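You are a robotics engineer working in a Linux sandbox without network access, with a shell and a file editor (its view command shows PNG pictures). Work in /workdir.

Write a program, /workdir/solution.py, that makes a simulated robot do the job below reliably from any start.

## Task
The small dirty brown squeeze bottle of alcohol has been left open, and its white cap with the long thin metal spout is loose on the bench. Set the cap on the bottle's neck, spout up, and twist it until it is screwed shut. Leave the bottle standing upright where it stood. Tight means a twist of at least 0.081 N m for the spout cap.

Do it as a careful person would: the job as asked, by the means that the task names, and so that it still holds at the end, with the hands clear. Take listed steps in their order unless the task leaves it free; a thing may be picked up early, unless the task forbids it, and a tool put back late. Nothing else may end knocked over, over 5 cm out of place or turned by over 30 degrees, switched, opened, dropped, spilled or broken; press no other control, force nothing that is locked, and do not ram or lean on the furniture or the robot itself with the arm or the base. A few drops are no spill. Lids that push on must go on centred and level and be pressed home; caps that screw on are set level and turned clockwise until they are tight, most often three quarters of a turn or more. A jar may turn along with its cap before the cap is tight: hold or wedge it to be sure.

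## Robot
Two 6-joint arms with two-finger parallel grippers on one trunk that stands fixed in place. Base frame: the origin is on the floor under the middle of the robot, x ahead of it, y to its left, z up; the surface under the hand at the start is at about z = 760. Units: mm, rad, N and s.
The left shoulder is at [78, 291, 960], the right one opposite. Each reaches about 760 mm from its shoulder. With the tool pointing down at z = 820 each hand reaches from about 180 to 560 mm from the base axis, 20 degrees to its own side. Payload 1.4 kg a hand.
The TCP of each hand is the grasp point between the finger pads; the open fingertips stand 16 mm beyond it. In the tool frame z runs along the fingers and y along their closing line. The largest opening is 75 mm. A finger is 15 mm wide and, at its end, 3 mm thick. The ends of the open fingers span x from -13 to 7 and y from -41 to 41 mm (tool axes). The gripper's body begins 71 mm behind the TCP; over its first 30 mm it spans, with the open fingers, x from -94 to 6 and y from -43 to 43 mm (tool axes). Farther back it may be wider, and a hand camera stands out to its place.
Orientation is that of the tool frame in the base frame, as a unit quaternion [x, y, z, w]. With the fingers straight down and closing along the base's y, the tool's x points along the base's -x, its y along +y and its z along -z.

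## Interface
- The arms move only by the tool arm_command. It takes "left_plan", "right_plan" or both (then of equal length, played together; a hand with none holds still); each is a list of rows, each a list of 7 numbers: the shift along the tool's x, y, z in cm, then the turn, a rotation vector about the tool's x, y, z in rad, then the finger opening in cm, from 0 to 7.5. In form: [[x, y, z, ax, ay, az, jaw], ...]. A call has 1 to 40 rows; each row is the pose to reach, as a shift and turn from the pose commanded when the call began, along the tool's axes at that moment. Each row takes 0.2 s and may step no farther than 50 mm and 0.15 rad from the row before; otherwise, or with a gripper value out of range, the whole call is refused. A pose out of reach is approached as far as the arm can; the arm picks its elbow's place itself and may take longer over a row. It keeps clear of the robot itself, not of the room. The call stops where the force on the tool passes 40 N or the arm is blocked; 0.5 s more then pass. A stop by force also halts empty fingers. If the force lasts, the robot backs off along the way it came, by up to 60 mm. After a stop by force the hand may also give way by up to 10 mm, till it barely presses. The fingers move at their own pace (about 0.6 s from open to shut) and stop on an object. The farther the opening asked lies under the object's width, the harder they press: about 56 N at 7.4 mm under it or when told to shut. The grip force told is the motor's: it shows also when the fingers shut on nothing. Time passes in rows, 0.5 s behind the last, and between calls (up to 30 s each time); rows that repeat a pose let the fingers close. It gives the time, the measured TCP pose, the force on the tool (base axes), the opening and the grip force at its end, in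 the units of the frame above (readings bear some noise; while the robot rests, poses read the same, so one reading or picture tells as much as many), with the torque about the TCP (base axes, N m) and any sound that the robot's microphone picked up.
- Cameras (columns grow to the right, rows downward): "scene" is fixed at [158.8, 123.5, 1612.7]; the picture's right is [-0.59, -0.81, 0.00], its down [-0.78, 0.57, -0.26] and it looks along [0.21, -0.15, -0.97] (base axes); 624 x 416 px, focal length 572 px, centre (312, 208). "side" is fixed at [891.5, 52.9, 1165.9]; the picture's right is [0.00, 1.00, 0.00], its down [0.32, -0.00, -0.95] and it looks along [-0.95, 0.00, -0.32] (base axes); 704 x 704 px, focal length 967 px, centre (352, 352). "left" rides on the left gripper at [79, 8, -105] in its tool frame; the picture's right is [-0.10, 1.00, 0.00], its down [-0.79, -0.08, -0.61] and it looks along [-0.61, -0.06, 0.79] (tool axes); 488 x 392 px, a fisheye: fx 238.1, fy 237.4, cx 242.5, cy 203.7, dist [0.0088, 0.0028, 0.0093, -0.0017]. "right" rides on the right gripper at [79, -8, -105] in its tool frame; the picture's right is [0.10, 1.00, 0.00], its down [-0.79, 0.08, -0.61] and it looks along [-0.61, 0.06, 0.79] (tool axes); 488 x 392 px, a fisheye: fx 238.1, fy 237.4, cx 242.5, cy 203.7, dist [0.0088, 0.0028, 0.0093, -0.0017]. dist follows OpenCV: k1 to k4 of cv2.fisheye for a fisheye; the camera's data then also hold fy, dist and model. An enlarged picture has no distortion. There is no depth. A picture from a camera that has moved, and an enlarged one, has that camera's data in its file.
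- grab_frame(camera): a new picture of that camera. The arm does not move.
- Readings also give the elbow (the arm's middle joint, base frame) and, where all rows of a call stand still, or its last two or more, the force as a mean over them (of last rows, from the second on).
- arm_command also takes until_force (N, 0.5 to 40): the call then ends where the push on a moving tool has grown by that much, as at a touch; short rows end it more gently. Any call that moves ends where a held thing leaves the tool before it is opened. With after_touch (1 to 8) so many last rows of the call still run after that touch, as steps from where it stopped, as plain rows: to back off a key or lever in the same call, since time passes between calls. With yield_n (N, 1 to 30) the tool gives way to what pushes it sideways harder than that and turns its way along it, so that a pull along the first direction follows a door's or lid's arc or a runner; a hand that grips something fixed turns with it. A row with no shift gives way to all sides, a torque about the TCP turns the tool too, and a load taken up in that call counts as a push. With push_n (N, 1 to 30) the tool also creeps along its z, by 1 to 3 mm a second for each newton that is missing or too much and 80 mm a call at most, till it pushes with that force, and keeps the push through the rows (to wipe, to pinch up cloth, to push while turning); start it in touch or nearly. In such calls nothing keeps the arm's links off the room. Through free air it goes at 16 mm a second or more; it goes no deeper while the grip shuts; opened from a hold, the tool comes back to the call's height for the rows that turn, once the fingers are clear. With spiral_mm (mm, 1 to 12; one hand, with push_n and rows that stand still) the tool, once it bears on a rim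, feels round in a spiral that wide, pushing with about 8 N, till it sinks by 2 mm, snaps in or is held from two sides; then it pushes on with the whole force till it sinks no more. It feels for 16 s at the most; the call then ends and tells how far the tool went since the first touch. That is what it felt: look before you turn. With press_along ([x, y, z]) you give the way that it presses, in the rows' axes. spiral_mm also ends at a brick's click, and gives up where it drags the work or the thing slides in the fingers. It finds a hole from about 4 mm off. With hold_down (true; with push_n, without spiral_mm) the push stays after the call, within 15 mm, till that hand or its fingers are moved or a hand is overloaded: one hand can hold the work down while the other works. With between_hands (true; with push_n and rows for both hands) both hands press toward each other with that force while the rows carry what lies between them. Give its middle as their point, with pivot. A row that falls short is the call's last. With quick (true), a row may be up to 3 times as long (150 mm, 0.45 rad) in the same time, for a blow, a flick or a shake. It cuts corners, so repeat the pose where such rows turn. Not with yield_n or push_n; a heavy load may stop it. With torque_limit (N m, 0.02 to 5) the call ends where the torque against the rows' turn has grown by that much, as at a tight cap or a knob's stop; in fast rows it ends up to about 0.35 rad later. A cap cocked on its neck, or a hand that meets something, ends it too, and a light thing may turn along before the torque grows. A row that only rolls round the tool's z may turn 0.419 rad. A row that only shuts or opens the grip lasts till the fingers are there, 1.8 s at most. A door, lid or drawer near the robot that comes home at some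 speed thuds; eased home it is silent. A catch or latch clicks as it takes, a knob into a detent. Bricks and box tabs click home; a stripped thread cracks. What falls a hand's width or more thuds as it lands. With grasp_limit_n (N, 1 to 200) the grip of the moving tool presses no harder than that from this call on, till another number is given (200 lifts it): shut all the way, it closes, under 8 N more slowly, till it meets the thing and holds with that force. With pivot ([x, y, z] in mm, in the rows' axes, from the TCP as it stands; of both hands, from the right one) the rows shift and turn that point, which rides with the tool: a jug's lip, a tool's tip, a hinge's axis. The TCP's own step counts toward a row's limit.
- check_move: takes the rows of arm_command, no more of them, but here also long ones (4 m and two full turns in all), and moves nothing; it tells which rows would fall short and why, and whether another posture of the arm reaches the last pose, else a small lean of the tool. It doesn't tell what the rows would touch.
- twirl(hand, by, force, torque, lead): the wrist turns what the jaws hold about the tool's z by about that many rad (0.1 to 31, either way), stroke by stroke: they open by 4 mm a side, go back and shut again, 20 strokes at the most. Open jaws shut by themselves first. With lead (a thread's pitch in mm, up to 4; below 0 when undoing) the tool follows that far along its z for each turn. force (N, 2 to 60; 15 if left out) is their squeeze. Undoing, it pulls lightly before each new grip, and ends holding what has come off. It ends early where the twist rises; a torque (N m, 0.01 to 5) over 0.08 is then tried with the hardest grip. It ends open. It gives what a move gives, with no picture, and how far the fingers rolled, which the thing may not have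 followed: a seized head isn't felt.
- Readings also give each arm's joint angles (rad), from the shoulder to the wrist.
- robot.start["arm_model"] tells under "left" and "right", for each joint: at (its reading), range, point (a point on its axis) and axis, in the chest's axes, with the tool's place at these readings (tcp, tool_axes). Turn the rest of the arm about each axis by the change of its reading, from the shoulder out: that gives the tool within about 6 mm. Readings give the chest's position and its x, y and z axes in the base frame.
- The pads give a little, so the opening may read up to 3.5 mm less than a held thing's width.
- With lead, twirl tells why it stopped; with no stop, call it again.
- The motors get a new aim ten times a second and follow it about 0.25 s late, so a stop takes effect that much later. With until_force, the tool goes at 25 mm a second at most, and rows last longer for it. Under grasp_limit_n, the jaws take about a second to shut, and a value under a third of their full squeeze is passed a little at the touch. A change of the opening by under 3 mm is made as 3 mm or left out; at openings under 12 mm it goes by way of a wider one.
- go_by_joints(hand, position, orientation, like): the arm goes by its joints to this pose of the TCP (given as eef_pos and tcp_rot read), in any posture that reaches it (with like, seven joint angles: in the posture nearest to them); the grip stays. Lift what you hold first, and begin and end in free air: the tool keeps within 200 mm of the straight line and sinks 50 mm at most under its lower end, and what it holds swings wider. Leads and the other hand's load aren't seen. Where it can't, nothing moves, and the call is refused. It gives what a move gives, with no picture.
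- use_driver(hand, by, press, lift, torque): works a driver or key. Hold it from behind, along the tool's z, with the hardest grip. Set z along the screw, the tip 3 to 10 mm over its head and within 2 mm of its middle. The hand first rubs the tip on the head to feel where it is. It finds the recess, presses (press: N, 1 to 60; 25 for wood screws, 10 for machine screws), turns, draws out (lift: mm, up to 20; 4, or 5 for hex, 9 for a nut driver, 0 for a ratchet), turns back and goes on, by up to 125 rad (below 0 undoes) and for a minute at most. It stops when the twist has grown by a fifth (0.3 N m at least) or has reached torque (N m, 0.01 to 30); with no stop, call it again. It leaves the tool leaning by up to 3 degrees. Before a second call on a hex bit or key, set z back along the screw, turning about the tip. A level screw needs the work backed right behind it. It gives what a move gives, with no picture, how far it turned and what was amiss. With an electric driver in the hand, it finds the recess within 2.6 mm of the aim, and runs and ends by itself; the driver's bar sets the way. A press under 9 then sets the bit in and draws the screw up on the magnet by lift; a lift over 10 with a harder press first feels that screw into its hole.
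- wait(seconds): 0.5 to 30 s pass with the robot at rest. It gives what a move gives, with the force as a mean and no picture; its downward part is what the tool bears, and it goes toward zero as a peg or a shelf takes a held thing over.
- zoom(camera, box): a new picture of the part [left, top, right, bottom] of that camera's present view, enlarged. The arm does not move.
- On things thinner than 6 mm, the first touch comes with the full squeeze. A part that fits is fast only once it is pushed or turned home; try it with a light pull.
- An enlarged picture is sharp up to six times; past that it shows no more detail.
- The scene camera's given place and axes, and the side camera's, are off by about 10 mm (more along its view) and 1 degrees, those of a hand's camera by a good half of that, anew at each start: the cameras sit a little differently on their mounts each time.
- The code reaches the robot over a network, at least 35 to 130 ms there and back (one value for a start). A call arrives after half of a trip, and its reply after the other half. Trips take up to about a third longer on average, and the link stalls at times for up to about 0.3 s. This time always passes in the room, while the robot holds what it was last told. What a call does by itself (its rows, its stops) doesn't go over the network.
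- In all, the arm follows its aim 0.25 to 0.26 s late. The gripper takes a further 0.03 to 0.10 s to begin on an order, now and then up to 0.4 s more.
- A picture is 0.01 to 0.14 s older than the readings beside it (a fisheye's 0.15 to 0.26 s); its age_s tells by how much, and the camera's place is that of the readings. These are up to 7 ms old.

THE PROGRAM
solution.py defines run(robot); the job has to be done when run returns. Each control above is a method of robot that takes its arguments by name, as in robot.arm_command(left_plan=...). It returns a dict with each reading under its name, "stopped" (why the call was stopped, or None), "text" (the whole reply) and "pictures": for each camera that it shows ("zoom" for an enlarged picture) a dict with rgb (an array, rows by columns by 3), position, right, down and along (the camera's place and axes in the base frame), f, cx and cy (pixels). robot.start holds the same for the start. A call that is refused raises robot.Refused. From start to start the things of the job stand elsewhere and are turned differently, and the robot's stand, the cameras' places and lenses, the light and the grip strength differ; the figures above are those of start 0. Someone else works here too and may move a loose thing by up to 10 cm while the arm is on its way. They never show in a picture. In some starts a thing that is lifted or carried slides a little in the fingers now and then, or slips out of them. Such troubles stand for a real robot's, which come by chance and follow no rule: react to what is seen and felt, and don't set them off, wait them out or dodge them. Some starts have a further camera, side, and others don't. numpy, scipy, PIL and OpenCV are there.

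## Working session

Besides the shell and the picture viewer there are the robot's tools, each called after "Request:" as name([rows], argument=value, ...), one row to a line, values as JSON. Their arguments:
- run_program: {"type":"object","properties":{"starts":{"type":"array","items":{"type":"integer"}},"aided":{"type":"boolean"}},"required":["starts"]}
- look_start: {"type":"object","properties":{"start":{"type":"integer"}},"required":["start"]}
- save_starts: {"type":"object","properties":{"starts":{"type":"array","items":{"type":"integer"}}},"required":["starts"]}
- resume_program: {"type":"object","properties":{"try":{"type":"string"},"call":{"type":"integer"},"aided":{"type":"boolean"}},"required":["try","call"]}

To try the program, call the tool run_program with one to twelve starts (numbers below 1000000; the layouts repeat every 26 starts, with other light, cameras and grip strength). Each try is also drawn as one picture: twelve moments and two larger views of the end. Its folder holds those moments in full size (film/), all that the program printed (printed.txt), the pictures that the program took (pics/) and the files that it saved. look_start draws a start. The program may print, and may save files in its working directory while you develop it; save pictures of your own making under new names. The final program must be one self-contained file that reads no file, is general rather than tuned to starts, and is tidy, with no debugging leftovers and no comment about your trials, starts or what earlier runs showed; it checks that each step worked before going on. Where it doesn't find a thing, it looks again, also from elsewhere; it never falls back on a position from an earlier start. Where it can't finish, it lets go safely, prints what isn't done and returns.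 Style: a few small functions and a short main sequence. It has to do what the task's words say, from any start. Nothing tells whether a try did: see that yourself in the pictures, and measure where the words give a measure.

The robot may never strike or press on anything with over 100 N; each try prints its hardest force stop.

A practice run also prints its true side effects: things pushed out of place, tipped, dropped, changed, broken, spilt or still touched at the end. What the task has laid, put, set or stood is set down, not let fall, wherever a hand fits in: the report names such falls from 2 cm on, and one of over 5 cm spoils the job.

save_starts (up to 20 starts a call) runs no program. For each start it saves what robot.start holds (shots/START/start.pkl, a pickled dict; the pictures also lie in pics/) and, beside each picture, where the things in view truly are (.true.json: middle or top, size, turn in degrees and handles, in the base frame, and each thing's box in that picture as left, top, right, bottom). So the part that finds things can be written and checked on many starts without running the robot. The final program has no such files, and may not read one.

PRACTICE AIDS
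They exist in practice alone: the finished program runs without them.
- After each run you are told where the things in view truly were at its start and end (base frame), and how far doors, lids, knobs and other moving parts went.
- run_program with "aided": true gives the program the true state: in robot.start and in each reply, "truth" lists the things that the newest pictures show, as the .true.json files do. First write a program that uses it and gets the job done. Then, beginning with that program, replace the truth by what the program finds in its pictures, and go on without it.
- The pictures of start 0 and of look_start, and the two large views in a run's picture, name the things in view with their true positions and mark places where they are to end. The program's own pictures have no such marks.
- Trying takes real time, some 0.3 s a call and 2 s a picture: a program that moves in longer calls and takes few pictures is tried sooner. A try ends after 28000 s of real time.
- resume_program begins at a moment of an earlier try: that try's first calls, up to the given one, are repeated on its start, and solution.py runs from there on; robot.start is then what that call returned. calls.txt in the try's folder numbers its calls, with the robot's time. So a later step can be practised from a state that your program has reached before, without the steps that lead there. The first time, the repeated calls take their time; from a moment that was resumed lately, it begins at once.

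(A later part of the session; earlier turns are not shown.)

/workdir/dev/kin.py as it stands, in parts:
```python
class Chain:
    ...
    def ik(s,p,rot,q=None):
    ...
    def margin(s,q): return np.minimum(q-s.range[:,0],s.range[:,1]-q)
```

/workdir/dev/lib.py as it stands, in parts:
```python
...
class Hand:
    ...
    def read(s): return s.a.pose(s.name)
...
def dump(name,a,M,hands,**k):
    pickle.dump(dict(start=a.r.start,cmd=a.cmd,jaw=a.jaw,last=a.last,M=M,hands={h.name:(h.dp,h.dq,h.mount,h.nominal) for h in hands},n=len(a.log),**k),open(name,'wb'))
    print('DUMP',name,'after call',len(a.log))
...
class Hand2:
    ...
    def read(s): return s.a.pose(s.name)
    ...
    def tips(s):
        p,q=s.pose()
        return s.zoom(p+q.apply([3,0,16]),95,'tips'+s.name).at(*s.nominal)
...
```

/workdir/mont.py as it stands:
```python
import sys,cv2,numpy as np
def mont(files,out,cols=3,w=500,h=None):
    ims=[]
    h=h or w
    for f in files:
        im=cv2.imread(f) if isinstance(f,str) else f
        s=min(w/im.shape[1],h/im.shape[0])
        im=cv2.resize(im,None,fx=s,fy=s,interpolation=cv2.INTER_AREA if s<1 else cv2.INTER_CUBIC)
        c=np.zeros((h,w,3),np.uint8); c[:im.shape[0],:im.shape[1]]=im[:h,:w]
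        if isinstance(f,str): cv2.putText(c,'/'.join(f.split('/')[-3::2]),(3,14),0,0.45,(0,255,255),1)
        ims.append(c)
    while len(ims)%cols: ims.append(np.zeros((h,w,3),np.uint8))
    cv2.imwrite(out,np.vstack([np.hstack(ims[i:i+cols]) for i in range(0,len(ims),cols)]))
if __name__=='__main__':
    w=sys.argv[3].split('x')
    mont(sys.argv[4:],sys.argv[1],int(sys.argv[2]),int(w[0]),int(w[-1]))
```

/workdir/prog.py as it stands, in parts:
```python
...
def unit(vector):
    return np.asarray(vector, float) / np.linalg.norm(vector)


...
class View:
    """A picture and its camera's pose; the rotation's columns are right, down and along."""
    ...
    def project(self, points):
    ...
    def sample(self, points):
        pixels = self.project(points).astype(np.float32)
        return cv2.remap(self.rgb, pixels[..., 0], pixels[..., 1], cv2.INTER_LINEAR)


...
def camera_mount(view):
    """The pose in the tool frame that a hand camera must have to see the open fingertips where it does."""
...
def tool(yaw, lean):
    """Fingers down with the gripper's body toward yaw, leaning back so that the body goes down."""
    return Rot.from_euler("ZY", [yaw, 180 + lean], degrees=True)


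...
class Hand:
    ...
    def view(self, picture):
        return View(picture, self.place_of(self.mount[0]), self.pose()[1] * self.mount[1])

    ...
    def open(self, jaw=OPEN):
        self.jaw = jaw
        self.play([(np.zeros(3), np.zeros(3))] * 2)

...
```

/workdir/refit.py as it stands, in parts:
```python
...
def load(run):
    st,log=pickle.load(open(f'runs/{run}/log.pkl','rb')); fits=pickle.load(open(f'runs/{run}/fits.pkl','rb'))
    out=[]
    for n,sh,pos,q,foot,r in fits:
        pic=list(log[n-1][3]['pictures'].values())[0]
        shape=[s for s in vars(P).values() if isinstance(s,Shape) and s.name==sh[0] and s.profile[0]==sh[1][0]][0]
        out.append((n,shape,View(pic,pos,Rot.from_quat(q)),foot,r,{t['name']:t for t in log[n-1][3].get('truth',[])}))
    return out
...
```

View /workdir/v/m.png

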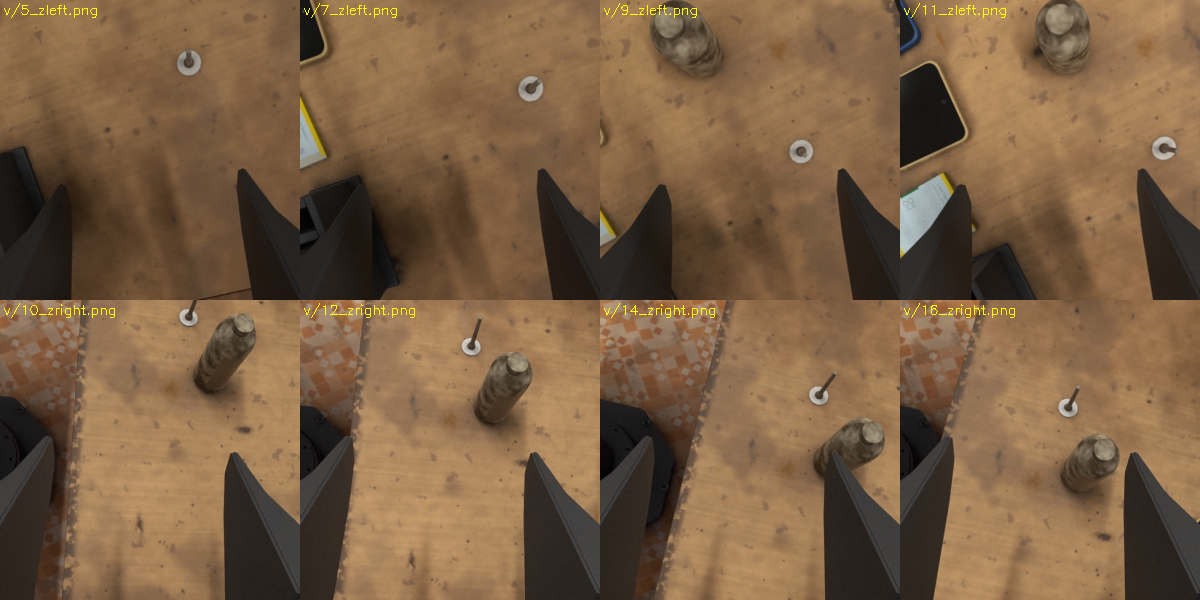

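```bash
cd /workdir && cat > tl.py <<'E'
import pickle,sys,numpy as np
np.set_printoptions(precision=1,suppress=True,linewidth=200)
st,log=pickle.load(open('runs/'+sys.argv[1]+'/log.pkl','rb'))
a,b=int(sys.argv[2]),int(sys.argv[3]); h=sys.argv[4]
for i in range(a-1,min(b,len(log))):
    n,t,k,r,_=log[i]
    if n!='arm_command': continue
    T={t['name']:t for t in r.get('truth',[])}
    f=lambda t:'-' if t is None else f"{int(t['centre'][0])},{int(t['centre'][1])},{t['foot_top_z'][0]:.0f} y{t['yaw']:.0f} t{t['tilt']}"
    p=k.get('left_plan') or k.get('right_plan')
    print(i+1,'L' if 'left_plan' in k else 'R',len(p),np.array(r[h+'_eef_pos']),'F',np.array(r[h+'_contact_force']),'gap',r[h+'_finger_gap'],r[h+'_grip_force'],'| c',f(T.get('spout cap')),'b',f(T.get('alcohol squeeze bottle')))
E
python3 tl.py 020_start8 194 218 right | awk 'NR<9 || NR%3==0'; echo; python3 tl.py 020_start9 54 66 right | head -6; echo;  python3 tl.py 020_start14 48 76 right | awk 'NR<6 || NR%3==0'
```

```text
194 L 13 [435.2  19.3 808. ] F [-0.7  0.4 -0.2] gap 33.8 11.0 | c 414,56,836 y-162 t32 b 427,24,756 y-30 t32
195 R 4 [433.3  18.5 818.9] F [ 3.   0.5 -5.4] gap 33.8 11.3 | c 413,55,846 y-162 t32 b 425,23,766 y-29 t32
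196 R 8 [421.4 -69.7 831.2] F [ 0.3  1.5 -2.1] gap 33.8 11.0 | c 406,-28,856 y-171 t36 b 414,-65,779 y-37 t36
198 R 1 [422.7 -74.  830.3] F [2.6 1.5 0.6] gap 33.8 11.4 | c 407,-33,855 y-171 t36 b 416,-70,779 y-37 t36
199 R 1 [420.5 -73.5 826.1] F [-5.7 -0.1  1.6] gap 33.8 11.0 | c 405,-33,851 y-170 t36 b 414,-70,775 y-37 t36
200 R 1 [420.5 -74.1 823.9] F [0.3 0.3 2.5] gap 33.8 11.2 | c 405,-33,849 y-170 t36 b 414,-70,772 y-36 t36
201 R 1 [421.3 -73.3 823.3] F [-0.3  0.9  1.4] gap 33.8 11.4 | c 405,-33,848 y-170 t36 b 415,-70,772 y-37 t36
202 R 1 [419.7 -73.5 820.8] F [1.5 0.5 0.6] gap 33.8 11.2 | c 404,-33,845 y-170 t36 b 414,-70,769 y-37 t36
203 R 1 [419.5 -73.5 818.1] F [-2.   0.6  1.4] gap 33.8 11.3 | c 404,-33,843 y-170 t36 b 413,-70,766 y-37 t36
206 R 1 [420.1 -72.5 813.2] F [-0.6 -0.4  1.6] gap 33.8 11.4 | c 405,-33,838 y-170 t36 b 415,-70,762 y-37 t36
209 R 1 [419.8 -72.  807.5] F [ 1.1 -1.5  1.7] gap 33.8 11.2 | c 405,-33,833 y-170 t36 b 415,-70,756 y-37 t36
212 R 1 [420.2 -71.6 807.3] F [-1.6  0.6  3.4] gap 33.8 11.3 | c 405,-32,833 y-170 t35 b 415,-68,756 y-37 t35
215 R 1 [420.9 -72.3 807.4] F [ 1.6 -0.1  4.3] gap 33.8 11.3 | c 404,-33,834 y-170 t34 b 414,-68,756 y-38 t34
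218 R 8 [421.3 -70.3 907.6] F [-2.  -1.1 -1.6] gap 74.6 0.1 | c 386,9,767 y-160 t90 b 408,-52,753 y20 t90

54 R 7 [ 446.6 -104.8  815.5] F [-3.8  0.7  2.4] gap 31.6 13.9 | c 402,144,786 y115 t2 b 443,-101,760 y179 t0
55 R 4 [ 443.9 -105.2  828.1] F [-0.4  1.4 -2.4] gap 31.6 13.6 | c 402,144,786 y115 t2 b 440,-101,772 y179 t1
56 R 11 [431.5  -6.1 844.9] F [-0.2 -0.5  1.1] gap 24.6 8.8 | c 402,144,786 y115 t2 b 440,-39,760 y180 t0
58 R 3 [423.7  14.  846.1] F [-3.3 -1.7  3.4] gap 22.4 9.5 | c 402,144,786 y115 t2 b 435,-19,760 y-177 t0
59 R 2 [422.8  21.  846. ] F [-1.5 -2.4  6.5] gap 22.4 9.9 | c 402,144,786 y115 t2 b 434,-12,760 y-176 t0
60 R 2 [422.   21.7 845.6] F [-1.2 -1.9  8.6] gap 22.1 10.5 | c 402,144,786 y115 t2 b 434,-11,760 y-176 t1

48 R 7 [435.4 -63.5 818.9] F [-2.2  0.7  0.7] gap 31.6 12.1 | c 415,141,787 y115 t2 b 432,-57,760 y176 t0
49 R 4 [431.7 -65.3 830.3] F [ 0.9  0.  -2.7] gap 34.4 0.4 | c 415,141,787 y115 t2 b 429,-59,770 y177 t2
50 R 7 [437.6   4.4 844.4] F [-10.5  -1.7   2. ] gap 31.4 11.0 | c 415,141,787 y115 t2 b 436,8,781 y-176 t2
52 R 2 [432.4  10.8 837.5] F [-2.8 -1.8  0.7] gap 31.4 11.4 | c 415,141,787 y115 t2 b 430,14,775 y-175 t0
53 R 1 [430.9  11.2 835.3] F [0.4 0.5 1.2] gap 31.4 11.1 | c 415,141,787 y115 t2 b 429,14,772 y-176 t0
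54 R 1 [428.7  10.8 832.5] F [-1.3 -0.9  1.4] gap 31.4 10.8 | c 415,141,787 y115 t2 b 427,14,770 y-176 t0
57 R 1 [427.9  10.7 827.1] F [-1.8 -0.3  2.6] gap 31.4 11.7 | c 415,141,787 y115 t2 b 426,14,765 y-176 t0
60 R 1 [427.9  11.6 822.5] F [-3.9 -1.1  2.8] gap 31.4 11.5 | c 415,141,787 y115 t2 b 426,15,760 y-176 t0
63 R 1 [428.6  11.7 822.1] F [-5.8 -1.   5. ] gap 31.4 11.6 | c 415,141,787 y115 t2 b 426,16,760 y-176 t1
66 R 1 [428.8  12.1 822.2] F [-2.7  0.6  4.1] gap 31.4 11.3 | c 415,141,787 y115 t2 b 426,17,760 y-175 t2
69 R 1 [429.6   9.6 821.7] F [-6.6 -1.6  6.5] gap 31.4 11.2 | c 415,141,787 y115 t2 b 426,16,760 y-175 t3
72 R 1 [429.6   9.4 821.5] F [-1.5 -0.7  6. ] gap 31.4 11.9 | c 415,141,787 y115 t2 b 426,15,760 y-175 t4
75 R 1 [429.7   8.3 820.5] F [-3.2 -0.4  7.3] gap 31.4 10.9 | c 415,141,787 y115 t2 b 426,15,760 y-175 t4
```

```bash
cd /workdir && cat grip.py; cat dev/kin.py 2>/dev/null | head -70; ls dev
```

```text
import sys; sys.path.insert(0,'dev')
from lib import *
from scipy.spatial import cKDTree
def box(x,y,z,s=4):
    g=[np.linspace(a,b,max(2,int((b-a)/s)+1)) for a,b in (x,y,z)]
    P=np.stack(np.meshgrid(*g,indexing='ij'),-1); m=np.ones(P.shape[:3],bool); m[1:-1,1:-1,1:-1]=False
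    return P[m]
def cloud(gap,hand,s=4):
    P=[]
    for z in np.linspace(16,-58,int(74/s*2)):
        xb=np.interp(-z,[-16,27,41,47,58],[-4,-45,-70,-97,-97]); t=np.interp(-z,[-16,5,25,55],[3,7,13,28])
        for x in np.linspace(xb,7,int((7-xb)/s)+2):
            for sy in(-1,1): P+=[(x,sy*gap/2,z),(x,sy*(gap/2+t),z)]
    P=[np.array(P),box((-94,3),(-45,45),(-82,-60),s),box((-95,-72),(-16,16),(-105,-82),s),box((-16,76),(-6,6),(-123,-111),s)]
    sy=8 if hand=='left' else -8
    P.append(box((74,102),(sy-12,sy+12),(-132,-103),s))
    a,z=np.meshgrid(np.linspace(0,6.28,44),np.arange(-200,-82,s))
    P.append(np.c_[-44+29*np.cos(a.ravel()),29*np.sin(a.ravel()),z.ravel()])
    return np.vstack(P)
def holder(phi,h,t,az=0):
    q=tool(az,phi); return np.array([-t*np.cos(np.radians(az)),-t*np.sin(np.radians(az)),h]),q
def capper(yaw,lean,zc=85,xc=0,zt=16):
    q=tool(yaw,-lean); return np.array([0,0,zc])-q.apply([xc,0,zt]),q
if __name__=='__main__':
    H=cloud(34,'left'); Cc=cloud(28,'right')
    for phi,h in ((55,32),(60,42),(65,55),(-50,55),(-55,60),(-45,48),(-40,40)):
        p,q=holder(phi,h,10,0 if phi>0 else 180)
        if phi<0: p=np.array([-10,0,h])
        W=p+q.apply(H); T=cKDTree(W)
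        print('holder',phi,h,'ground',W[:,2].min().round(0))
        for lean in (-20,0,10,20,30):
            out=[]
            for yaw in range(0,181,15):
                p2,q2=capper(yaw,lean,xc=0 if lean<=0 else -3)
                out.append(T.query(p2+q2.apply(Cc),distance_upper_bound=60)[0].min())
            print('   lean',lean,' '.join(f'{min(o,60):3.0f}' for o in out))
class Chain:
    def __init__(s,m,chest):
        k=[i for i,r in enumerate(m['range']) if r[1]>r[0]]; s.k=k
        s.at=np.array(m['at'])[k]; s.range=np.array(m['range'])[k]
        s.point=np.array(m['point'])[k]+chest; s.axis=np.array(m['axis'])[k]
        s.axis/=np.linalg.norm(s.axis,axis=1)[:,None]
        s.tcp=np.array(m['tcp'])+chest; s.rot=Rot.from_matrix(np.array(m['tool_axes']).T)
    def fk(s,q,links=False):
        Rm=np.eye(3); t=np.zeros(3); J=[]
        for p,a,d in zip(s.point,s.axis,q-s.at):
            J.append((Rm@p+t,Rm@a))
            r=cv2.Rodrigues(a*d)[0]
            t=t+Rm@(p-r@p); Rm=Rm@r
        P=Rm@s.tcp+t
        Jm=np.array([[*np.cross(a,P-p),*a] for p,a in J]).T
        if links: return J
        return P,Rot.from_matrix(Rm)*s.rot,Jm
    def ik(s,p,rot,q=None):
        q=s.at.copy() if q is None else q.copy()
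        W=np.array([1,1,1,200,200,200.])
        for i in range(60):
            P,Q,J=s.fk(q)
            e=np.r_[p-P,(rot*Q.inv()).as_rotvec()]*W
            if np.linalg.norm(e)<0.01: break
            J=J*W[:,None]
            d=np.linalg.solve(J.T@J+30*np.eye(6),J.T@e)
            q=q+d*min(1,0.3/np.abs(d).max())
        return q,np.linalg.norm(e)
    def margin(s,q): return np.minimum(q-s.range[:,0],s.range[:,1]-q)
aid.py
base.py
e1.py
e10.py
e11.py
e2.py
e3.py
e4.py
e5.py
e6.py
e7.py
e8.py
e9.py
hand.py
hand2.py
kin.py
lib.py
loc.py
wrap.py
```

```bash
cd /workdir && cat > ik2.py <<'E'
import numpy as np,cv2,pickle
from scipy.spatial.transform import Rotation as Rot
exec(open('dev/kin.py').read())
import prog as P
np.set_printoptions(precision=2,suppress=True,linewidth=200)
st=pickle.load(open('shots/0/start.pkl','rb'))
ch={h:Chain(st['arm_model'][h],np.array(st['chest position'] if 'chest position' in st else [0,0,960.])) for h in('left','right')}
def marg(h,p,q):
    j,e=ch[h].ik(p,q); m=ch[h].margin(j); return (np.degrees(m.min()) if e<1 else -99),int(m.argmin()),j
if __name__=='__main__':
    print(ch['left'].range, st['arm_model']['left']['range'])
    for lean in (20,25,32):
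      for spot in ((380,10),(410,10),(440,10),(380,60),(410,60),(380,100),(350,60)):
        row=[]
        for yaw in range(15,111,8):
            q=P.tool(yaw,lean); p=np.array([*spot,843.])-q.apply(P.TIP)
            m,k,_=marg('left',p,q); row.append(f'{m:4.0f}/{k}')
        b=np.degrees(np.arctan2(spot[1]-291,spot[0]-78))
        print(lean,spot,f'b+107={b+107:.0f}',' '.join(row))
    print('   yaw',list(range(15,111,8)))
E
python3 ik2.py; python3 - <<'E'
import pickle
for s in (2,):
    st=pickle.load(open('/workdir/shots/0/start.pkl','rb')); print([k for k in st])
import glob
for d in sorted(glob.glob('/workdir/shots/*'),key=lambda d:int(d.split('/')[-1]))[:20]:
    st=pickle.load(open(d+'/start.pkl','rb')); print([v for k,v in st.items() if 'chest' in k and 'pos' in k],end=' ')
E
```

```text
[[-2.58  3.02]
 [-1.54  2.06]
 [ 0.03  3.05]
 [-1.54  1.54]
 [ 0.03  3.11]
 [-2.06  2.06]] [[-2.58309, 3.01942], [-1.53589, 2.05949], [0.0, 0.0], [0.03491, 3.05433], [-1.53589, 1.53589], [0.03491, 3.10669], [-2.05949, 2.05949]]
20 (380, 10) b+107=64   -2/3    5/3   11/3   17/3   23/3   29/3   26/5   17/5    8/5   -1/5  -10/5  -20/5
20 (410, 10) b+107=67  -99/3  -13/3    2/3   10/3   17/3   23/3   28/5   19/5   11/5    1/5   -8/5  -17/5
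20 (440, 10) b+107=69  -99/3  -99/3  -99/3   -5/3    8/3   16/3   23/3   21/5   12/5    3/5   -6/5  -15/5
20 (380, 60) b+107=70    5/3   10/3   14/3   19/3   24/3   29/3   33/5   24/5   16/5    6/5   -3/5  -12/5
20 (410, 60) b+107=72   -5/3    1/3    7/3   13/3   19/3   24/3   30/3   26/5   17/5    8/5   -1/5  -10/5
20 (380, 100) b+107=75    8/3   12/3   16/3   20/3   25/3   29/3   34/3   30/5   22/5   13/5    4/5   -6/5
20 (350, 60) b+107=67   12/3   16/3   20/3   24/3   29/3   34/3   31/5   22/5   13/5    4/5   -5/5  -15/5
25 (380, 10) b+107=64  -13/3   -1/3    7/3   14/3   21/3   28/3   28/5   19/5   10/5    0/5   -9/5  -19/5
25 (410, 10) b+107=67  -99/3  -99/3   -6/3    6/3   14/3   22/3   30/3   21/5   12/5    2/5   -7/5  -17/5
25 (440, 10) b+107=69  -99/3  -99/3  -99/3  -99/3    4/3   15/3   24/3   23/5   14/5    4/5   -5/5  -15/5
25 (380, 60) b+107=70   -2/3    4/3   10/3   16/3   22/3   28/3   35/3   26/5   17/5    8/5   -2/5  -11/5
25 (410, 60) b+107=72  -99/3   -7/3    2/3    9/3   16/3   23/3   30/3   28/5   19/5   10/5    0/5   -9/5
25 (380, 100) b+107=75    2/3    6/3   11/3   16/3   22/3   27/3   33/3   33/5   24/5   15/5    5/5   -4/5
25 (350, 60) b+107=67    6/3   11/3   16/3   22/3   27/3   33/3   33/5   25/5   15/5    6/5   -4/5  -14/5
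32 (380, 10) b+107=64  -99/3  -14/3   -0/3   10/3   19/3   27/3   31/5   21/5   11/5    1/5   -9/5  -19/5
32 (410, 10) b+107=67  -99/3  -99/3  -99/3   -1/3   11/3   21/3   30/3   23/5   14/5    4/5   -7/5  -17/5
32 (440, 10) b+107=69  -99/3  -99/3  -99/3  -99/3   -2/3   12/3   23/3   25/5   15/5    5/5   -5/5  -15/5
32 (380, 60) b+107=70  -14/3   -5/3    3/3   11/3   18/3   26/3   34/3   29/5   20/5   10/5   -0/5  -11/5
32 (410, 60) b+107=72  -99/3  -99/3   -8/3    3/3   12/3   20/3   29/3   31/5   21/5   12/5    1/5   -9/5
32 (380, 100) b+107=75   -8/3   -2/3    4/3   11/3   17/3   24/3   32/3   36/5   27/5   17/5    7/5   -3/5
32 (350, 60) b+107=67   -2/3    4/3   11/3   17/3   24/3   31/3   37/5   28/5   18/5    8/5   -2/5  -13/5
   yaw [15, 23, 31, 39, 47, 55, 63, 71, 79, 87, 95, 103]
['stopped', 'text', 'clock', 'left_eef_pos', 'left_tcp_rot', 'left_contact_force', 'left_torque', 'left_finger_gap', 'left_grip_force', 'left_joint angles', 'left_elbow', 'right_eef_pos', 'right_tcp_rot', 'right_contact_force', 'right_torque', 'right_finger_gap', 'right_grip_force', 'right_joint angles', 'right_elbow', 'chest position', 'chest axes', 'pictures', 'arm_model']
[[0.1, -0.1, 959.9]] [[-0.1, 0.1, 960.1]] [[-0.0, -0.0, 959.9]] [[-0.1, -0.1, 960.0]] [[-0.1, 0.1, 960.0]] [[0.1, -0.0, 960.1]] [[-0.1, -0.1, 960.0]] [[-0.0, 0.0, 960.0]] [[0.1, -0.2, 959.9]] [[-0.1, -0.1, 960.0]] [[0.0, 0.0, 960.2]] [[0.1, -0.0, 960.0]] [[-0.1, -0.0, 959.9]] [[0.0, -0.0, 960.0]] [[-0.1, -0.2, 960.2]] [[-0.0, -0.2, 960.1]] [[-0.0, -0.1, 959.8]] [[0.0, 0.2, 960.0]] [[-0.0, -0.1, 960.0]] [[0.1, 0.0, 960.0]] 
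```

```bash
cd /workdir && cat > t11.py <<'E'
from ik2 import *
D=list(range(-130,131,20))
print('delta          ',' '.join(f'{d:6d}' for d in D))
for lean in (15,20,25):
  for spot in ((300,60),(360,-40),(360,60),(410,-40),(460,-40),(460,60),(540,0),(440,-130),(380,160)):
    row=[]; b=np.degrees(np.arctan2(spot[1]-291,spot[0]-78))
    for d in D:
        ms=[]
        for h in (14,110):
            q=P.tool(b+d,lean); p=np.array([*spot,760.+h])-q.apply(P.TIP)
            ms.append(marg('left',p,q)[:2])
        m,k=min(ms); row.append(f'{m:4.0f}/{k}')
    print(lean,f'{str(spot):12s}',' '.join(row))
E
python3 t11.py
```

```text
delta             -130   -110    -90    -70    -50    -30    -10     10     30     50     70     90    110    130
15 (300, 60)      -1/5   21/5   30/3   23/3   16/3   11/3    8/3    8/3   11/3   16/3   22/3   30/3   24/5    2/5
15 (360, -40)     -5/5   17/5   16/3    2/3  -99/3  -99/3  -99/3  -99/3  -99/3  -99/3    0/3   15/3   19/5   -2/5
15 (360, 60)      -2/5   20/5   26/3   17/3    9/3    2/3   -2/3   -2/3    2/3    8/3   17/3   26/3   21/5   -1/5
15 (410, -40)     -5/5   17/5    6/3  -99/3  -99/3  -99/3  -99/3  -99/3  -99/3  -99/3  -99/3    5/3   18/5   -3/5
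15 (460, -40)     -6/5   12/3  -99/3  -99/3  -99/3  -99/3  -99/3  -99/3  -99/3  -99/3  -99/3  -99/3   11/3   -4/5
15 (460, 60)      -4/5   18/5   13/3   -7/3  -99/3  -99/3  -99/3  -99/3  -99/3  -99/3   -7/3   12/3   18/5   -4/5
15 (540, 0)       -6/5  -99/3  -99/3  -99/3  -99/3  -99/3  -99/3  -99/3  -99/2  -99/3  -99/3  -99/3  -99/2   -5/5
15 (440, -130)    -7/5  -99/3  -99/2  -99/3  -99/3  -99/3  -99/3  -99/2  -99/3  -99/3  -99/3  -99/3  -99/3   -5/5
15 (380, 160)      0/5   22/5   29/3   21/3   14/3    9/3    6/3    6/3    9/3   15/3   21/3   29/3   22/5   -0/5
20 (300, 60)       1/5   24/5   30/3   20/3   11/3    5/3    1/3    1/3    5/3   11/3   19/3   28/3   26/5    4/5
20 (360, -40)     -4/5   19/5   15/3   -4/3  -99/3  -99/3  -99/3  -99/3  -99/3  -99/3   -7/3   14/3   21/5   -1/5
20 (360, 60)      -1/5   22/5   25/3   14/3    3/3   -6/3  -12/3  -13/3   -7/3    2/3   13/3   25/3   23/5    1/5
20 (410, -40)     -4/5   18/5    5/3  -99/3  -99/3  -99/3  -99/3  -99/3  -99/3  -99/3  -99/3    3/3   20/5   -2/5
20 (460, -40)     -5/5   16/3  -99/3  -99/3  -99/3  -99/3  -99/3  -99/3  -99/3  -99/3  -99/3  -99/3   14/3   -4/5
20 (460, 60)      -3/5   20/5   12/3  -99/3  -99/3  -99/3  -99/3  -99/3  -99/3  -99/3  -99/3   11/3   20/5   -3/5
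20 (540, 0)       -5/5  -99/3  -99/3  -99/3  -99/3  -99/3  -99/3  -99/3  -99/3  -99/3  -99/3  -99/3  -99/3   -5/5
20 (440, -130)    -6/5  -99/3  -99/3  -99/3  -99/3  -99/3  -99/3  -99/3  -99/2  -99/3  -99/3  -99/3  -99/2   -4/5
20 (380, 160)      2/5   25/5   28/3   18/3    9/3    3/3   -1/3   -1/3    3/3   10/3   18/3   28/3   24/5    1/5
25 (300, 60)       3/5   26/5   28/3   17/3    7/3   -1/3   -6/3   -6/3   -2/3    6/3   15/3   27/3   29/5    5/5
25 (360, -40)     -3/5   21/5   14/3  -14/3  -99/3  -99/3  -99/3  -99/3  -99/3  -99/3  -99/3   12/3   23/5   -0/5
25 (360, 60)       1/5   24/5   24/3   10/3   -3/3  -16/3  -99/3  -99/3  -17/3   -4/3    9/3   23/3   26/5    2/5
25 (410, -40)     -3/5   20/5    4/3  -99/3  -99/3  -99/3  -99/3  -99/3  -99/3  -99/3  -99/3    1/3   21/5   -2/5
25 (460, -40)     -4/5   19/3  -99/3  -99/3  -99/3  -99/3  -99/3  -99/3  -99/3  -99/3  -99/3  -99/3   17/3   -3/5
25 (460, 60)      -2/5   21/5   10/3  -99/3  -99/3  -99/3  -99/3  -99/3  -99/3  -99/3  -99/3   10/3   22/5   -2/5
25 (540, 0)       -5/5  -99/3  -99/3  -99/3  -99/3  -99/3  -99/3  -99/3  -99/3  -99/3  -99/3  -99/3  -99/3   -4/5
25 (440, -130)    -6/5  -99/2  -99/3  -99/3  -99/3  -99/3  -99/3  -99/3  -99/3  -99/3  -99/3  -99/3  -99/2   -4/5
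25 (380, 160)      4/5   27/5   27/3   15/3    4/3   -4/3   -9/3   -9/3   -4/3    4/3   15/3   27/3   27/5    3/5
```

```bash
cd /workdir && cat > jumps.py <<'E'
import pickle,sys,glob,numpy as np
for d in sorted(sum([glob.glob(f'runs/{a}*') for a in sys.argv[1:]],[])):
    st,log=pickle.load(open(d+'/log.pkl','rb')); last={t['name']:t for t in st.get('truth',[])}; out=[]
    for i,(n,t,k,r,_) in enumerate(log):
        for t in r.get('truth',[]):
            nm=t['name']
            if nm in('bottle cap','bottle side'): continue
            if nm in last:
                dd=np.linalg.norm(np.array(t['centre'])-last[nm]['centre'])
                held=(nm=='spout cap' and (r['left_finger_gap']<25 or r['right_finger_gap']<40)) or (nm.startswith('alcohol sq') and r['right_finger_gap']<40)
                if dd>8 and not held: out.append(f'{i+1}:{nm} {last[nm]["centre"]}->{t["centre"]}')
            last[nm]=t
        if n=='arm_command':
            for h in('left','right'):
                p=k.get(h+'_plan')
                if p and p[-1][6]==0 and r[h+'_grip_force']<4: out.append(f'{i+1}:{h} loose {r[h+"_finger_gap"]}')
    print(d,out)
E
python3 jumps.py 019 020
```

```text
Traceback (most recent call last):
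  File "/workdir/jumps.py", line 10, in <module>
    held=(nm=='spout cap' and (r['left_finger_gap']<25 or r['right_finger_gap']<40)) or (nm.startswith('alcohol sq') and r['right_finger_gap']<40)
                                                                                                                         ~^^^^^^^^^^^^^^^^^^^^
KeyError: 'right_finger_gap'
```

```bash
cd /workdir && sed -i "s/^    for i,(n,t,k,r,_) in enumerate(log):/    R=dict(st)\n    for i,(n,t,k,r,_) in enumerate(log):\n        R.update(r); r={**R,'truth':r.get('truth',[])}/" jumps.py && python3 jumps.py 019 020 | cut -c1-400
```

```text
runs/019_start2 ['1:customer phone [585.0, -245.0, 764.0]->[582.0, -158.0, 764.0]', '1:customer phone [582.0, -158.0, 764.0]->[585.0, -245.0, 764.0]', '2:customer phone [585.0, -245.0, 764.0]->[582.0, -158.0, 764.0]', '3:customer phone [582.0, -158.0, 764.0]->[585.0, -245.0, 764.0]', '3:customer phone [585.0, -245.0, 764.0]->[582.0, -158.0, 764.0]', '8:customer phone [582.0, -158.0, 764.0]->[585.0
runs/019_start3 ['1:customer phone [635.0, -245.0, 764.0]->[632.0, -158.0, 764.0]', '1:customer phone [632.0, -158.0, 764.0]->[635.0, -245.0, 764.0]', '9:customer phone [635.0, -245.0, 764.0]->[632.0, -158.0, 764.0]', '9:customer phone [632.0, -158.0, 764.0]->[635.0, -245.0, 764.0]', '9:opening pick [716.0, -37.0, 761.0]->[721.0, -71.0, 761.0]', '10:customer phone [635.0, -245.0, 764.0]->[632.0, -
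runs/019_start4 ['1:customer phone [635.0, -195.0, 764.0]->[632.0, -108.0, 764.0]', '1:customer phone [632.0, -108.0, 764.0]->[635.0, -195.0, 764.0]', '4:customer phone [635.0, -195.0, 764.0]->[632.0, -108.0, 764.0]', '6:opening pick [716.0, 13.0, 761.0]->[721.0, -21.0, 761.0]', '7:opening pick [721.0, -21.0, 761.0]->[716.0, 13.0, 761.0]', '7:opening pick [716.0, 13.0, 761.0]->[721.0, -21.0, 761.0
runs/020_start10 ['1:customer phone [582.0, -108.0, 764.0]->[585.0, -195.0, 764.0]', '1:customer phone [585.0, -195.0, 764.0]->[582.0, -108.0, 764.0]', '2:customer phone [582.0, -108.0, 764.0]->[585.0, -195.0, 764.0]', '4:customer phone [585.0, -195.0, 764.0]->[582.0, -108.0, 764.0]', '8:customer phone [582.0, -108.0, 764.0]->[585.0, -195.0, 764.0]', '9:customer phone [585.0, -195.0, 764.0]->[582.
runs/020_start11 ['1:customer phone [632.0, -58.0, 764.0]->[635.0, -145.0, 764.0]', '1:customer phone [635.0, -145.0, 764.0]->[632.0, -58.0, 764.0]', '4:opening pick [716.0, 63.0, 761.0]->[721.0, 29.0, 761.0]', '5:opening pick [721.0, 29.0, 761.0]->[716.0, 63.0, 761.0]', '5:opening pick [716.0, 63.0, 761.0]->[721.0, 29.0, 761.0]', '6:opening pick [721.0, 29.0, 761.0]->[716.0, 63.0, 761.0]', '6:ope
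runs/020_start12 ['1:customer phone [585.0, -145.0, 764.0]->[582.0, -58.0, 764.0]', '1:customer phone [582.0, -58.0, 764.0]->[585.0, -145.0, 764.0]', '4:customer phone [585.0, -145.0, 764.0]->[582.0, -58.0, 764.0]', '6:customer phone [582.0, -58.0, 764.0]->[585.0, -145.0, 764.0]', '7:customer phone [585.0, -145.0, 764.0]->[582.0, -58.0, 764.0]', '7:customer phone [582.0, -58.0, 764.0]->[585.0, -14
runs/020_start13 ['9:customer phone [682.0, -108.0, 764.0]->[685.0, -195.0, 764.0]', '9:customer phone [685.0, -195.0, 764.0]->[682.0, -108.0, 764.0]', '10:customer phone [682.0, -108.0, 764.0]->[685.0, -195.0, 764.0]', '10:customer phone [685.0, -195.0, 764.0]->[682.0, -108.0, 764.0]', '11:customer phone [682.0, -108.0, 764.0]->[685.0, -195.0, 764.0]', '11:customer phone [685.0, -195.0, 764.0]->[
runs/020_start14 ['1:customer phone [585.0, -245.0, 764.0]->[582.0, -158.0, 764.0]', '1:customer phone [582.0, -158.0, 764.0]->[585.0, -245.0, 764.0]', '2:customer phone [585.0, -245.0, 764.0]->[582.0, -158.0, 764.0]', '3:customer phone [582.0, -158.0, 764.0]->[585.0, -245.0, 764.0]', '3:customer phone [585.0, -245.0, 764.0]->[582.0, -158.0, 764.0]', '8:customer phone [582.0, -158.0, 764.0]->[585.
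runs/020_start15 ['1:customer phone [582.0, -158.0, 764.0]->[585.0, -245.0, 764.0]', '1:customer phone [585.0, -245.0, 764.0]->[582.0, -158.0, 764.0]', '2:customer phone [582.0, -158.0, 764.0]->[585.0, -245.0, 764.0]', '2:customer phone [585.0, -245.0, 764.0]->[582.0, -158.0, 764.0]', '3:customer phone [582.0, -158.0, 764.0]->[585.0, -245.0, 764.0]', '3:customer phone [585.0, -245.0, 764.0]->[582.
runs/020_start16 ['1:customer phone [582.0, -158.0, 764.0]->[585.0, -245.0, 764.0]', '1:customer phone [585.0, -245.0, 764.0]->[582.0, -158.0, 764.0]', '2:customer phone [582.0, -158.0, 764.0]->[585.0, -245.0, 764.0]', '2:customer phone [585.0, -245.0, 764.0]->[582.0, -158.0, 764.0]', '3:customer phone [582.0, -158.0, 764.0]->[585.0, -245.0, 764.0]', '3:customer phone [585.0, -245.0, 764.0]->[582.
runs/020_start18 ['1:customer phone [632.0, -158.0, 764.0]->[635.0, -245.0, 764.0]', '1:customer phone [635.0, -245.0, 764.0]->[632.0, -158.0, 764.0]', '9:customer phone [632.0, -158.0, 764.0]->[635.0, -245.0, 764.0]', '9:opening pick [716.0, -37.0, 761.0]->[721.0, -71.0, 761.0]', '10:customer phone [635.0, -245.0, 764.0]->[632.0, -158.0, 764.0]', '10:customer phone [632.0, -158.0, 764.0]->[635.0,
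runs/020_start5 ['1:customer phone [582.0, -58.0, 764.0]->[585.0, -145.0, 764.0]', '1:customer phone [585.0, -145.0, 764.0]->[582.0, -58.0, 764.0]', '6:customer phone [582.0, -58.0, 764.0]->[585.0, -145.0, 764.0]', '7:customer phone [585.0, -145.0, 764.0]->[582.0, -58.0, 764.0]', '7:customer phone [582.0, -58.0, 764.0]->[585.0, -145.0, 764.0]', '8:customer phone [585.0, -145.0, 764.0]->[582.0, -58
runs/020_start6 ['1:customer phone [582.0, -58.0, 764.0]->[585.0, -145.0, 764.0]', '1:customer phone [585.0, -145.0, 764.0]->[582.0, -58.0, 764.0]', '4:opening pick [666.0, 63.0, 761.0]->[670.0, 29.0, 761.0]', '5:opening pick [670.0, 29.0, 761.0]->[666.0, 63.0, 761.0]', '5:opening pick [666.0, 63.0, 761.0]->[670.0, 29.0, 761.0]', '6:opening pick [670.0, 29.0, 761.0]->[666.0, 63.0, 761.0]', '6:open
runs/020_start8 ['1:customer phone [585.0, -245.0, 764.0]->[582.0, -158.0, 764.0]', '1:customer phone [582.0, -158.0, 764.0]->[585.0, -245.0, 764.0]', '2:customer phone [585.0, -245.0, 764.0]->[582.0, -158.0, 764.0]', '3:customer phone [582.0, -158.0, 764.0]->[585.0, -245.0, 764.0]', '3:customer phone [585.0, -245.0, 764.0]->[582.0, -158.0, 764.0]', '8:customer phone [582.0, -158.0, 764.0]->[585.0
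runs/020_start9 ['1:customer phone [585.0, -245.0, 764.0]->[582.0, -158.0, 764.0]', '1:customer phone [582.0, -158.0, 764.0]->[585.0, -245.0, 764.0]', '9:customer phone [585.0, -245.0, 764.0]->[582.0, -158.0, 764.0]', '9:customer phone [582.0, -158.0, 764.0]->[585.0, -245.0, 764.0]', '9:opening pick [666.0, -37.0, 761.0]->[671.0, -71.0, 761.0]', '10:customer phone [585.0, -245.0, 764.0]->[582.0, -
```

```bash
cd /workdir && sed -i "s/if nm in('bottle cap','bottle side'): continue/if nm in('bottle cap','bottle side','customer phone','opening pick'): continue/" jumps.py && sed -i "s/    print(d,out)/    if out: print(d,out)/" jumps.py && python3 jumps.py 019 020 | cut -c1-300
cat > t12.py <<'E'
from refit import *
import glob
# fingertip pictures of all runs, warped on the tip plane
def tipviews(d,hand):
    st,log=pickle.load(open(d+'/log.pkl','rb'))
    pos=np.array(st[hand+'_eef_pos']); rot=Rot.from_quat(st[hand+'_tcp_rot']); c=View(st['pictures'][hand])
    mount=rot.inv().apply(c.position-pos),rot.inv()*c.rotation
    pics=[]
    for n,t,k,r,_ in log[:20]:
        if t=='z'+hand and k['box'][2]-k['box'][0]>=180: pics.append(r['pictures']['zoom'])
    return [View(p,*mount) for p in pics]
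def warp(view,cell=0.15):
    tip=np.array([3.3,0,16.]); sight=unit((tip-view.position)*[1,0,1])
    u,v=np.meshgrid(np.arange(-60,60,cell),np.arange(-24,18,cell))
    return view.sample(tip+u[...,None]*[0,1,0]+v[...,None]*np.cross([0,1,0],sight))
if __name__=='__main__':
    ims=[]
    for d in sorted(glob.glob('runs/020*'))[:12]:
        for h in('left','right'):
            V=tipviews(d,h)
            if not V: continue
            w=np.max([warp(v) for v in V],0)[:,:,::-1].copy()
            m=camera_mount(View({**V[0].picture,'rgb':np.max([v.rgb for v in V],0)},V[0].position,V[0].rotation))
            cv2.putText(w,f'{d[-7:]} {h} {len(V)} {m is not None}',(250,30),0,1,(0,255,255),2); ims.append(w)
    mont(ims,'v/m.png',3,480,168)
E
python3 t12.py
```

```text
runs/020_start14 ['49:right loose 34.4']
runs/020_start8 ['217:alcohol squeeze bottle [414.0, -68.0, 805.0]->[408.0, -52.0, 777.0]', '217:spout cap [404.0, -34.0, 859.0]->[386.0, 9.0, 777.0]']
```

View /workdir/v/m.png

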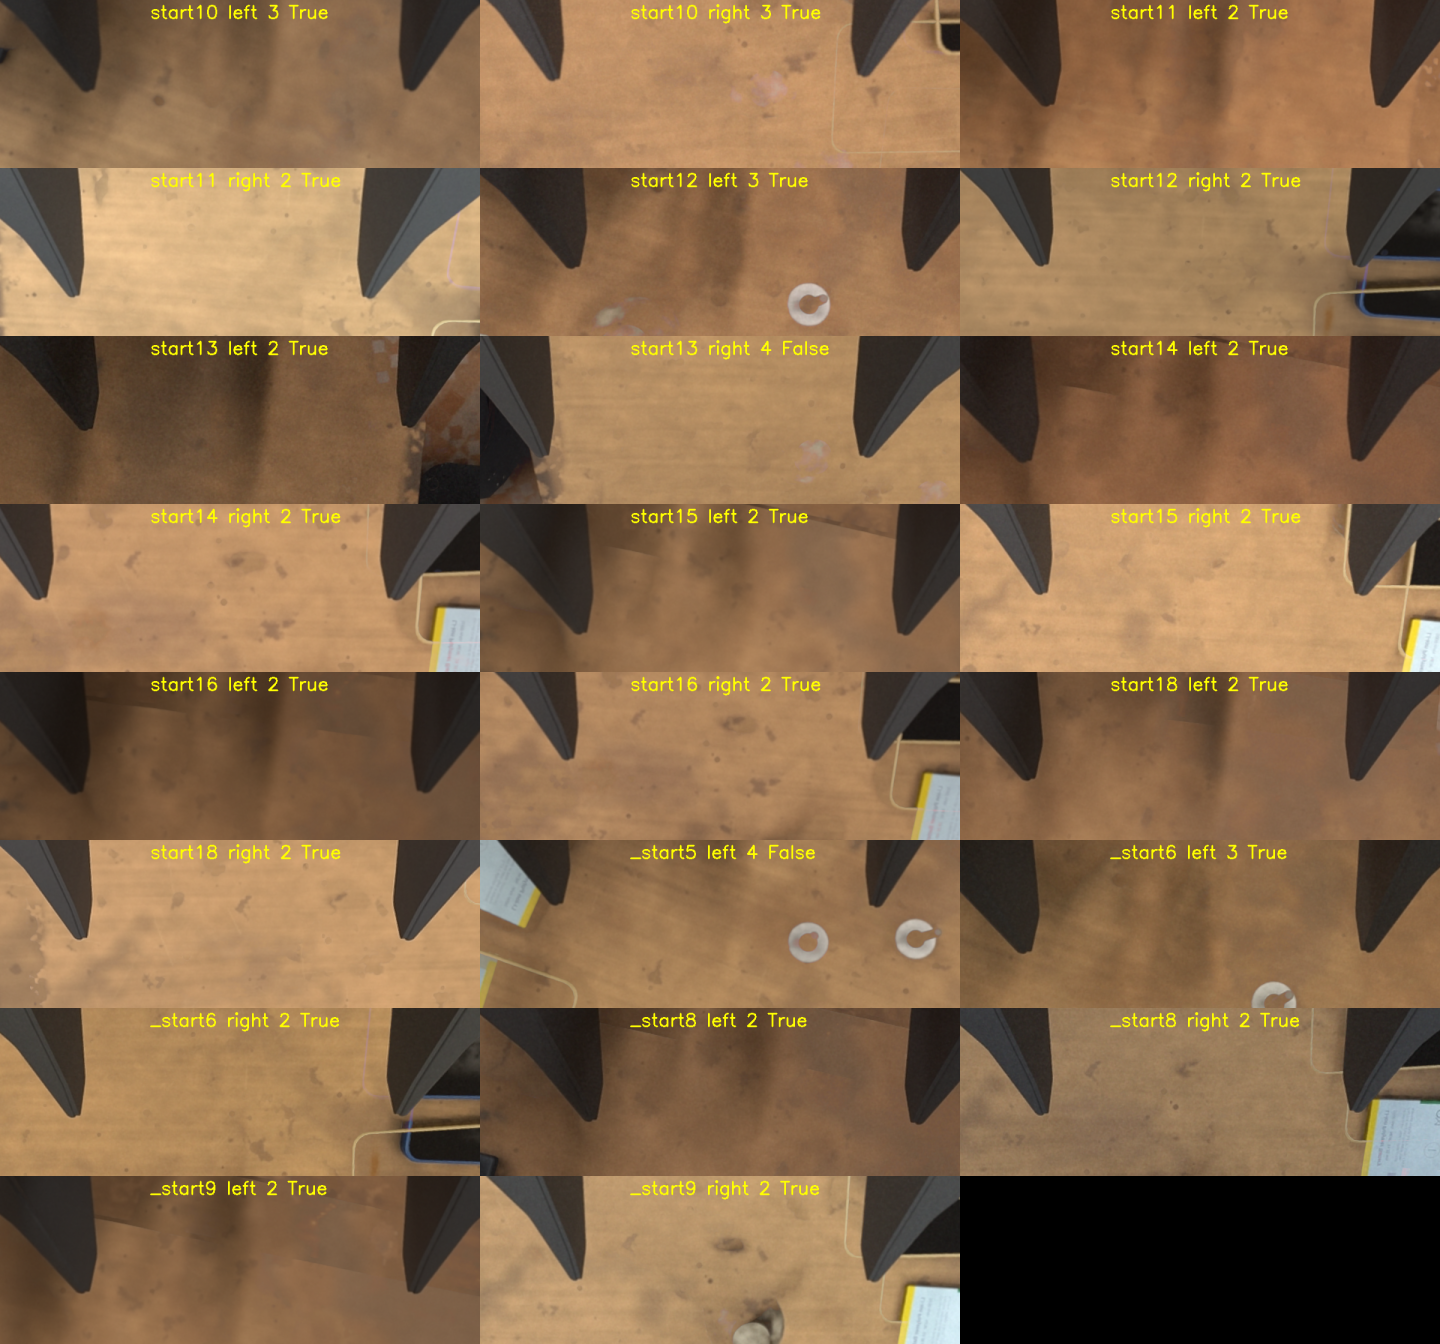

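```bash
cd /workdir && cat > t13.py <<'E'
from t12 import *
from scipy.optimize import minimize
data=[]
for d in sorted(glob.glob('runs/019*')+glob.glob('runs/020*')):
    for h in('left','right'):
        V=tipviews(d,h)
        if not V: continue
        comp=View({**V[0].picture,'rgb':np.max([v.rgb for v in V],0)},V[0].position,V[0].rotation)
        m=camera_mount(comp)
        data.append((d[-7:],h,V,comp,m))
pickle.dump([(a,b,[(v.picture,v.position,v.rotation.as_quat()) for v in V],None if m is None else m[0]) for a,b,V,c,m in data],open('v/tips.pkl','wb'))
def poly(c):
    P=[];T=[]
    for s in(1,-1):
        c2=np.array(c,float)*[1,s,1]
        for a,b in zip(c2[:-1],c2[1:]):
            n=12; P.append(a+np.outer((np.arange(n)+.5)/n,b-a)); T.append(np.tile(unit(b-a),(n,1)))
    return np.vstack(P),np.vstack(T)
pre=[]
for a,b,V,comp,m in data:
    if m is None: continue
    v=View(comp.picture,*m); px=max(1,0.25*v.focal[0]/140)
    pre.append((v,np.log(cv2.GaussianBlur(v.rgb.astype(np.float32),(0,0),0.5*px)+12),px))
def score(c):
    P,T=poly(c); S=[]
    for v,im,px in pre:
        uv=v.project(P); al=v.project(P+.1*T)-uv; ac=px*al[:,::-1]*[1,-1]/np.linalg.norm(al,axis=1)[:,None]
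        a,b=(cv2.remap(im,(uv+s)[None].astype(np.float32),None,cv2.INTER_LINEAR) for s in(ac,-ac))
        k=np.linalg.norm(a-b,axis=2); S.append((k/(k+.3)).mean())
    return np.mean(S)
def mk(p): return [(p[0],37.5,4),(p[1],37.5,16),(p[2],37.5,16),(p[2],p[3],16),(6.5,p[4],8),(6.5,p[5],-4)]
p=np.array([-15,-4,6.24,40,42,44.5])
for it in range(4):
    for i in range(6):
        c=[p[i]+d for d in np.linspace(-2,2,17)/(1+it)]; s=[score(mk([*p[:i],x,*p[i+1:]])) for x in c]; p[i]=c[int(np.argmax(s))]
    print(np.round(p,2).tolist(),max(s))
ims=[]
for v,_,_ in pre[:24:4]:
    im=v.rgb[:,:,::-1].copy(); P,_=poly(mk(p)); uv=v.project(P)
    for u in uv: cv2.circle(im,tuple((u*16).astype(int).tolist()),10,(0,255,0),-1,cv2.LINE_AA,4)
    for half in(uv[:60],uv[60:]): ims.append(cv2.getRectSubPix(im,(130,130),tuple(map(float,half.mean(0)))))
mont(ims,'v/m.png',6,240); print(v.rgb.shape,v.focal)
E
python3 t13.py
```

```text
[-15.75, -4.5, 5.99, 40.0, 41.25, 43.75] 0.66094995
[-15.62, -4.5, 6.12, 40.38, 41.38, 43.62] 0.6750888
[-15.54, -4.58, 6.03, 40.38, 41.38, 43.62] 0.6774692
[-15.54, -4.58, 5.97, 40.44, 41.44, 43.56] 0.67814946
(488, 488, 3) [529.8 529.8]
```

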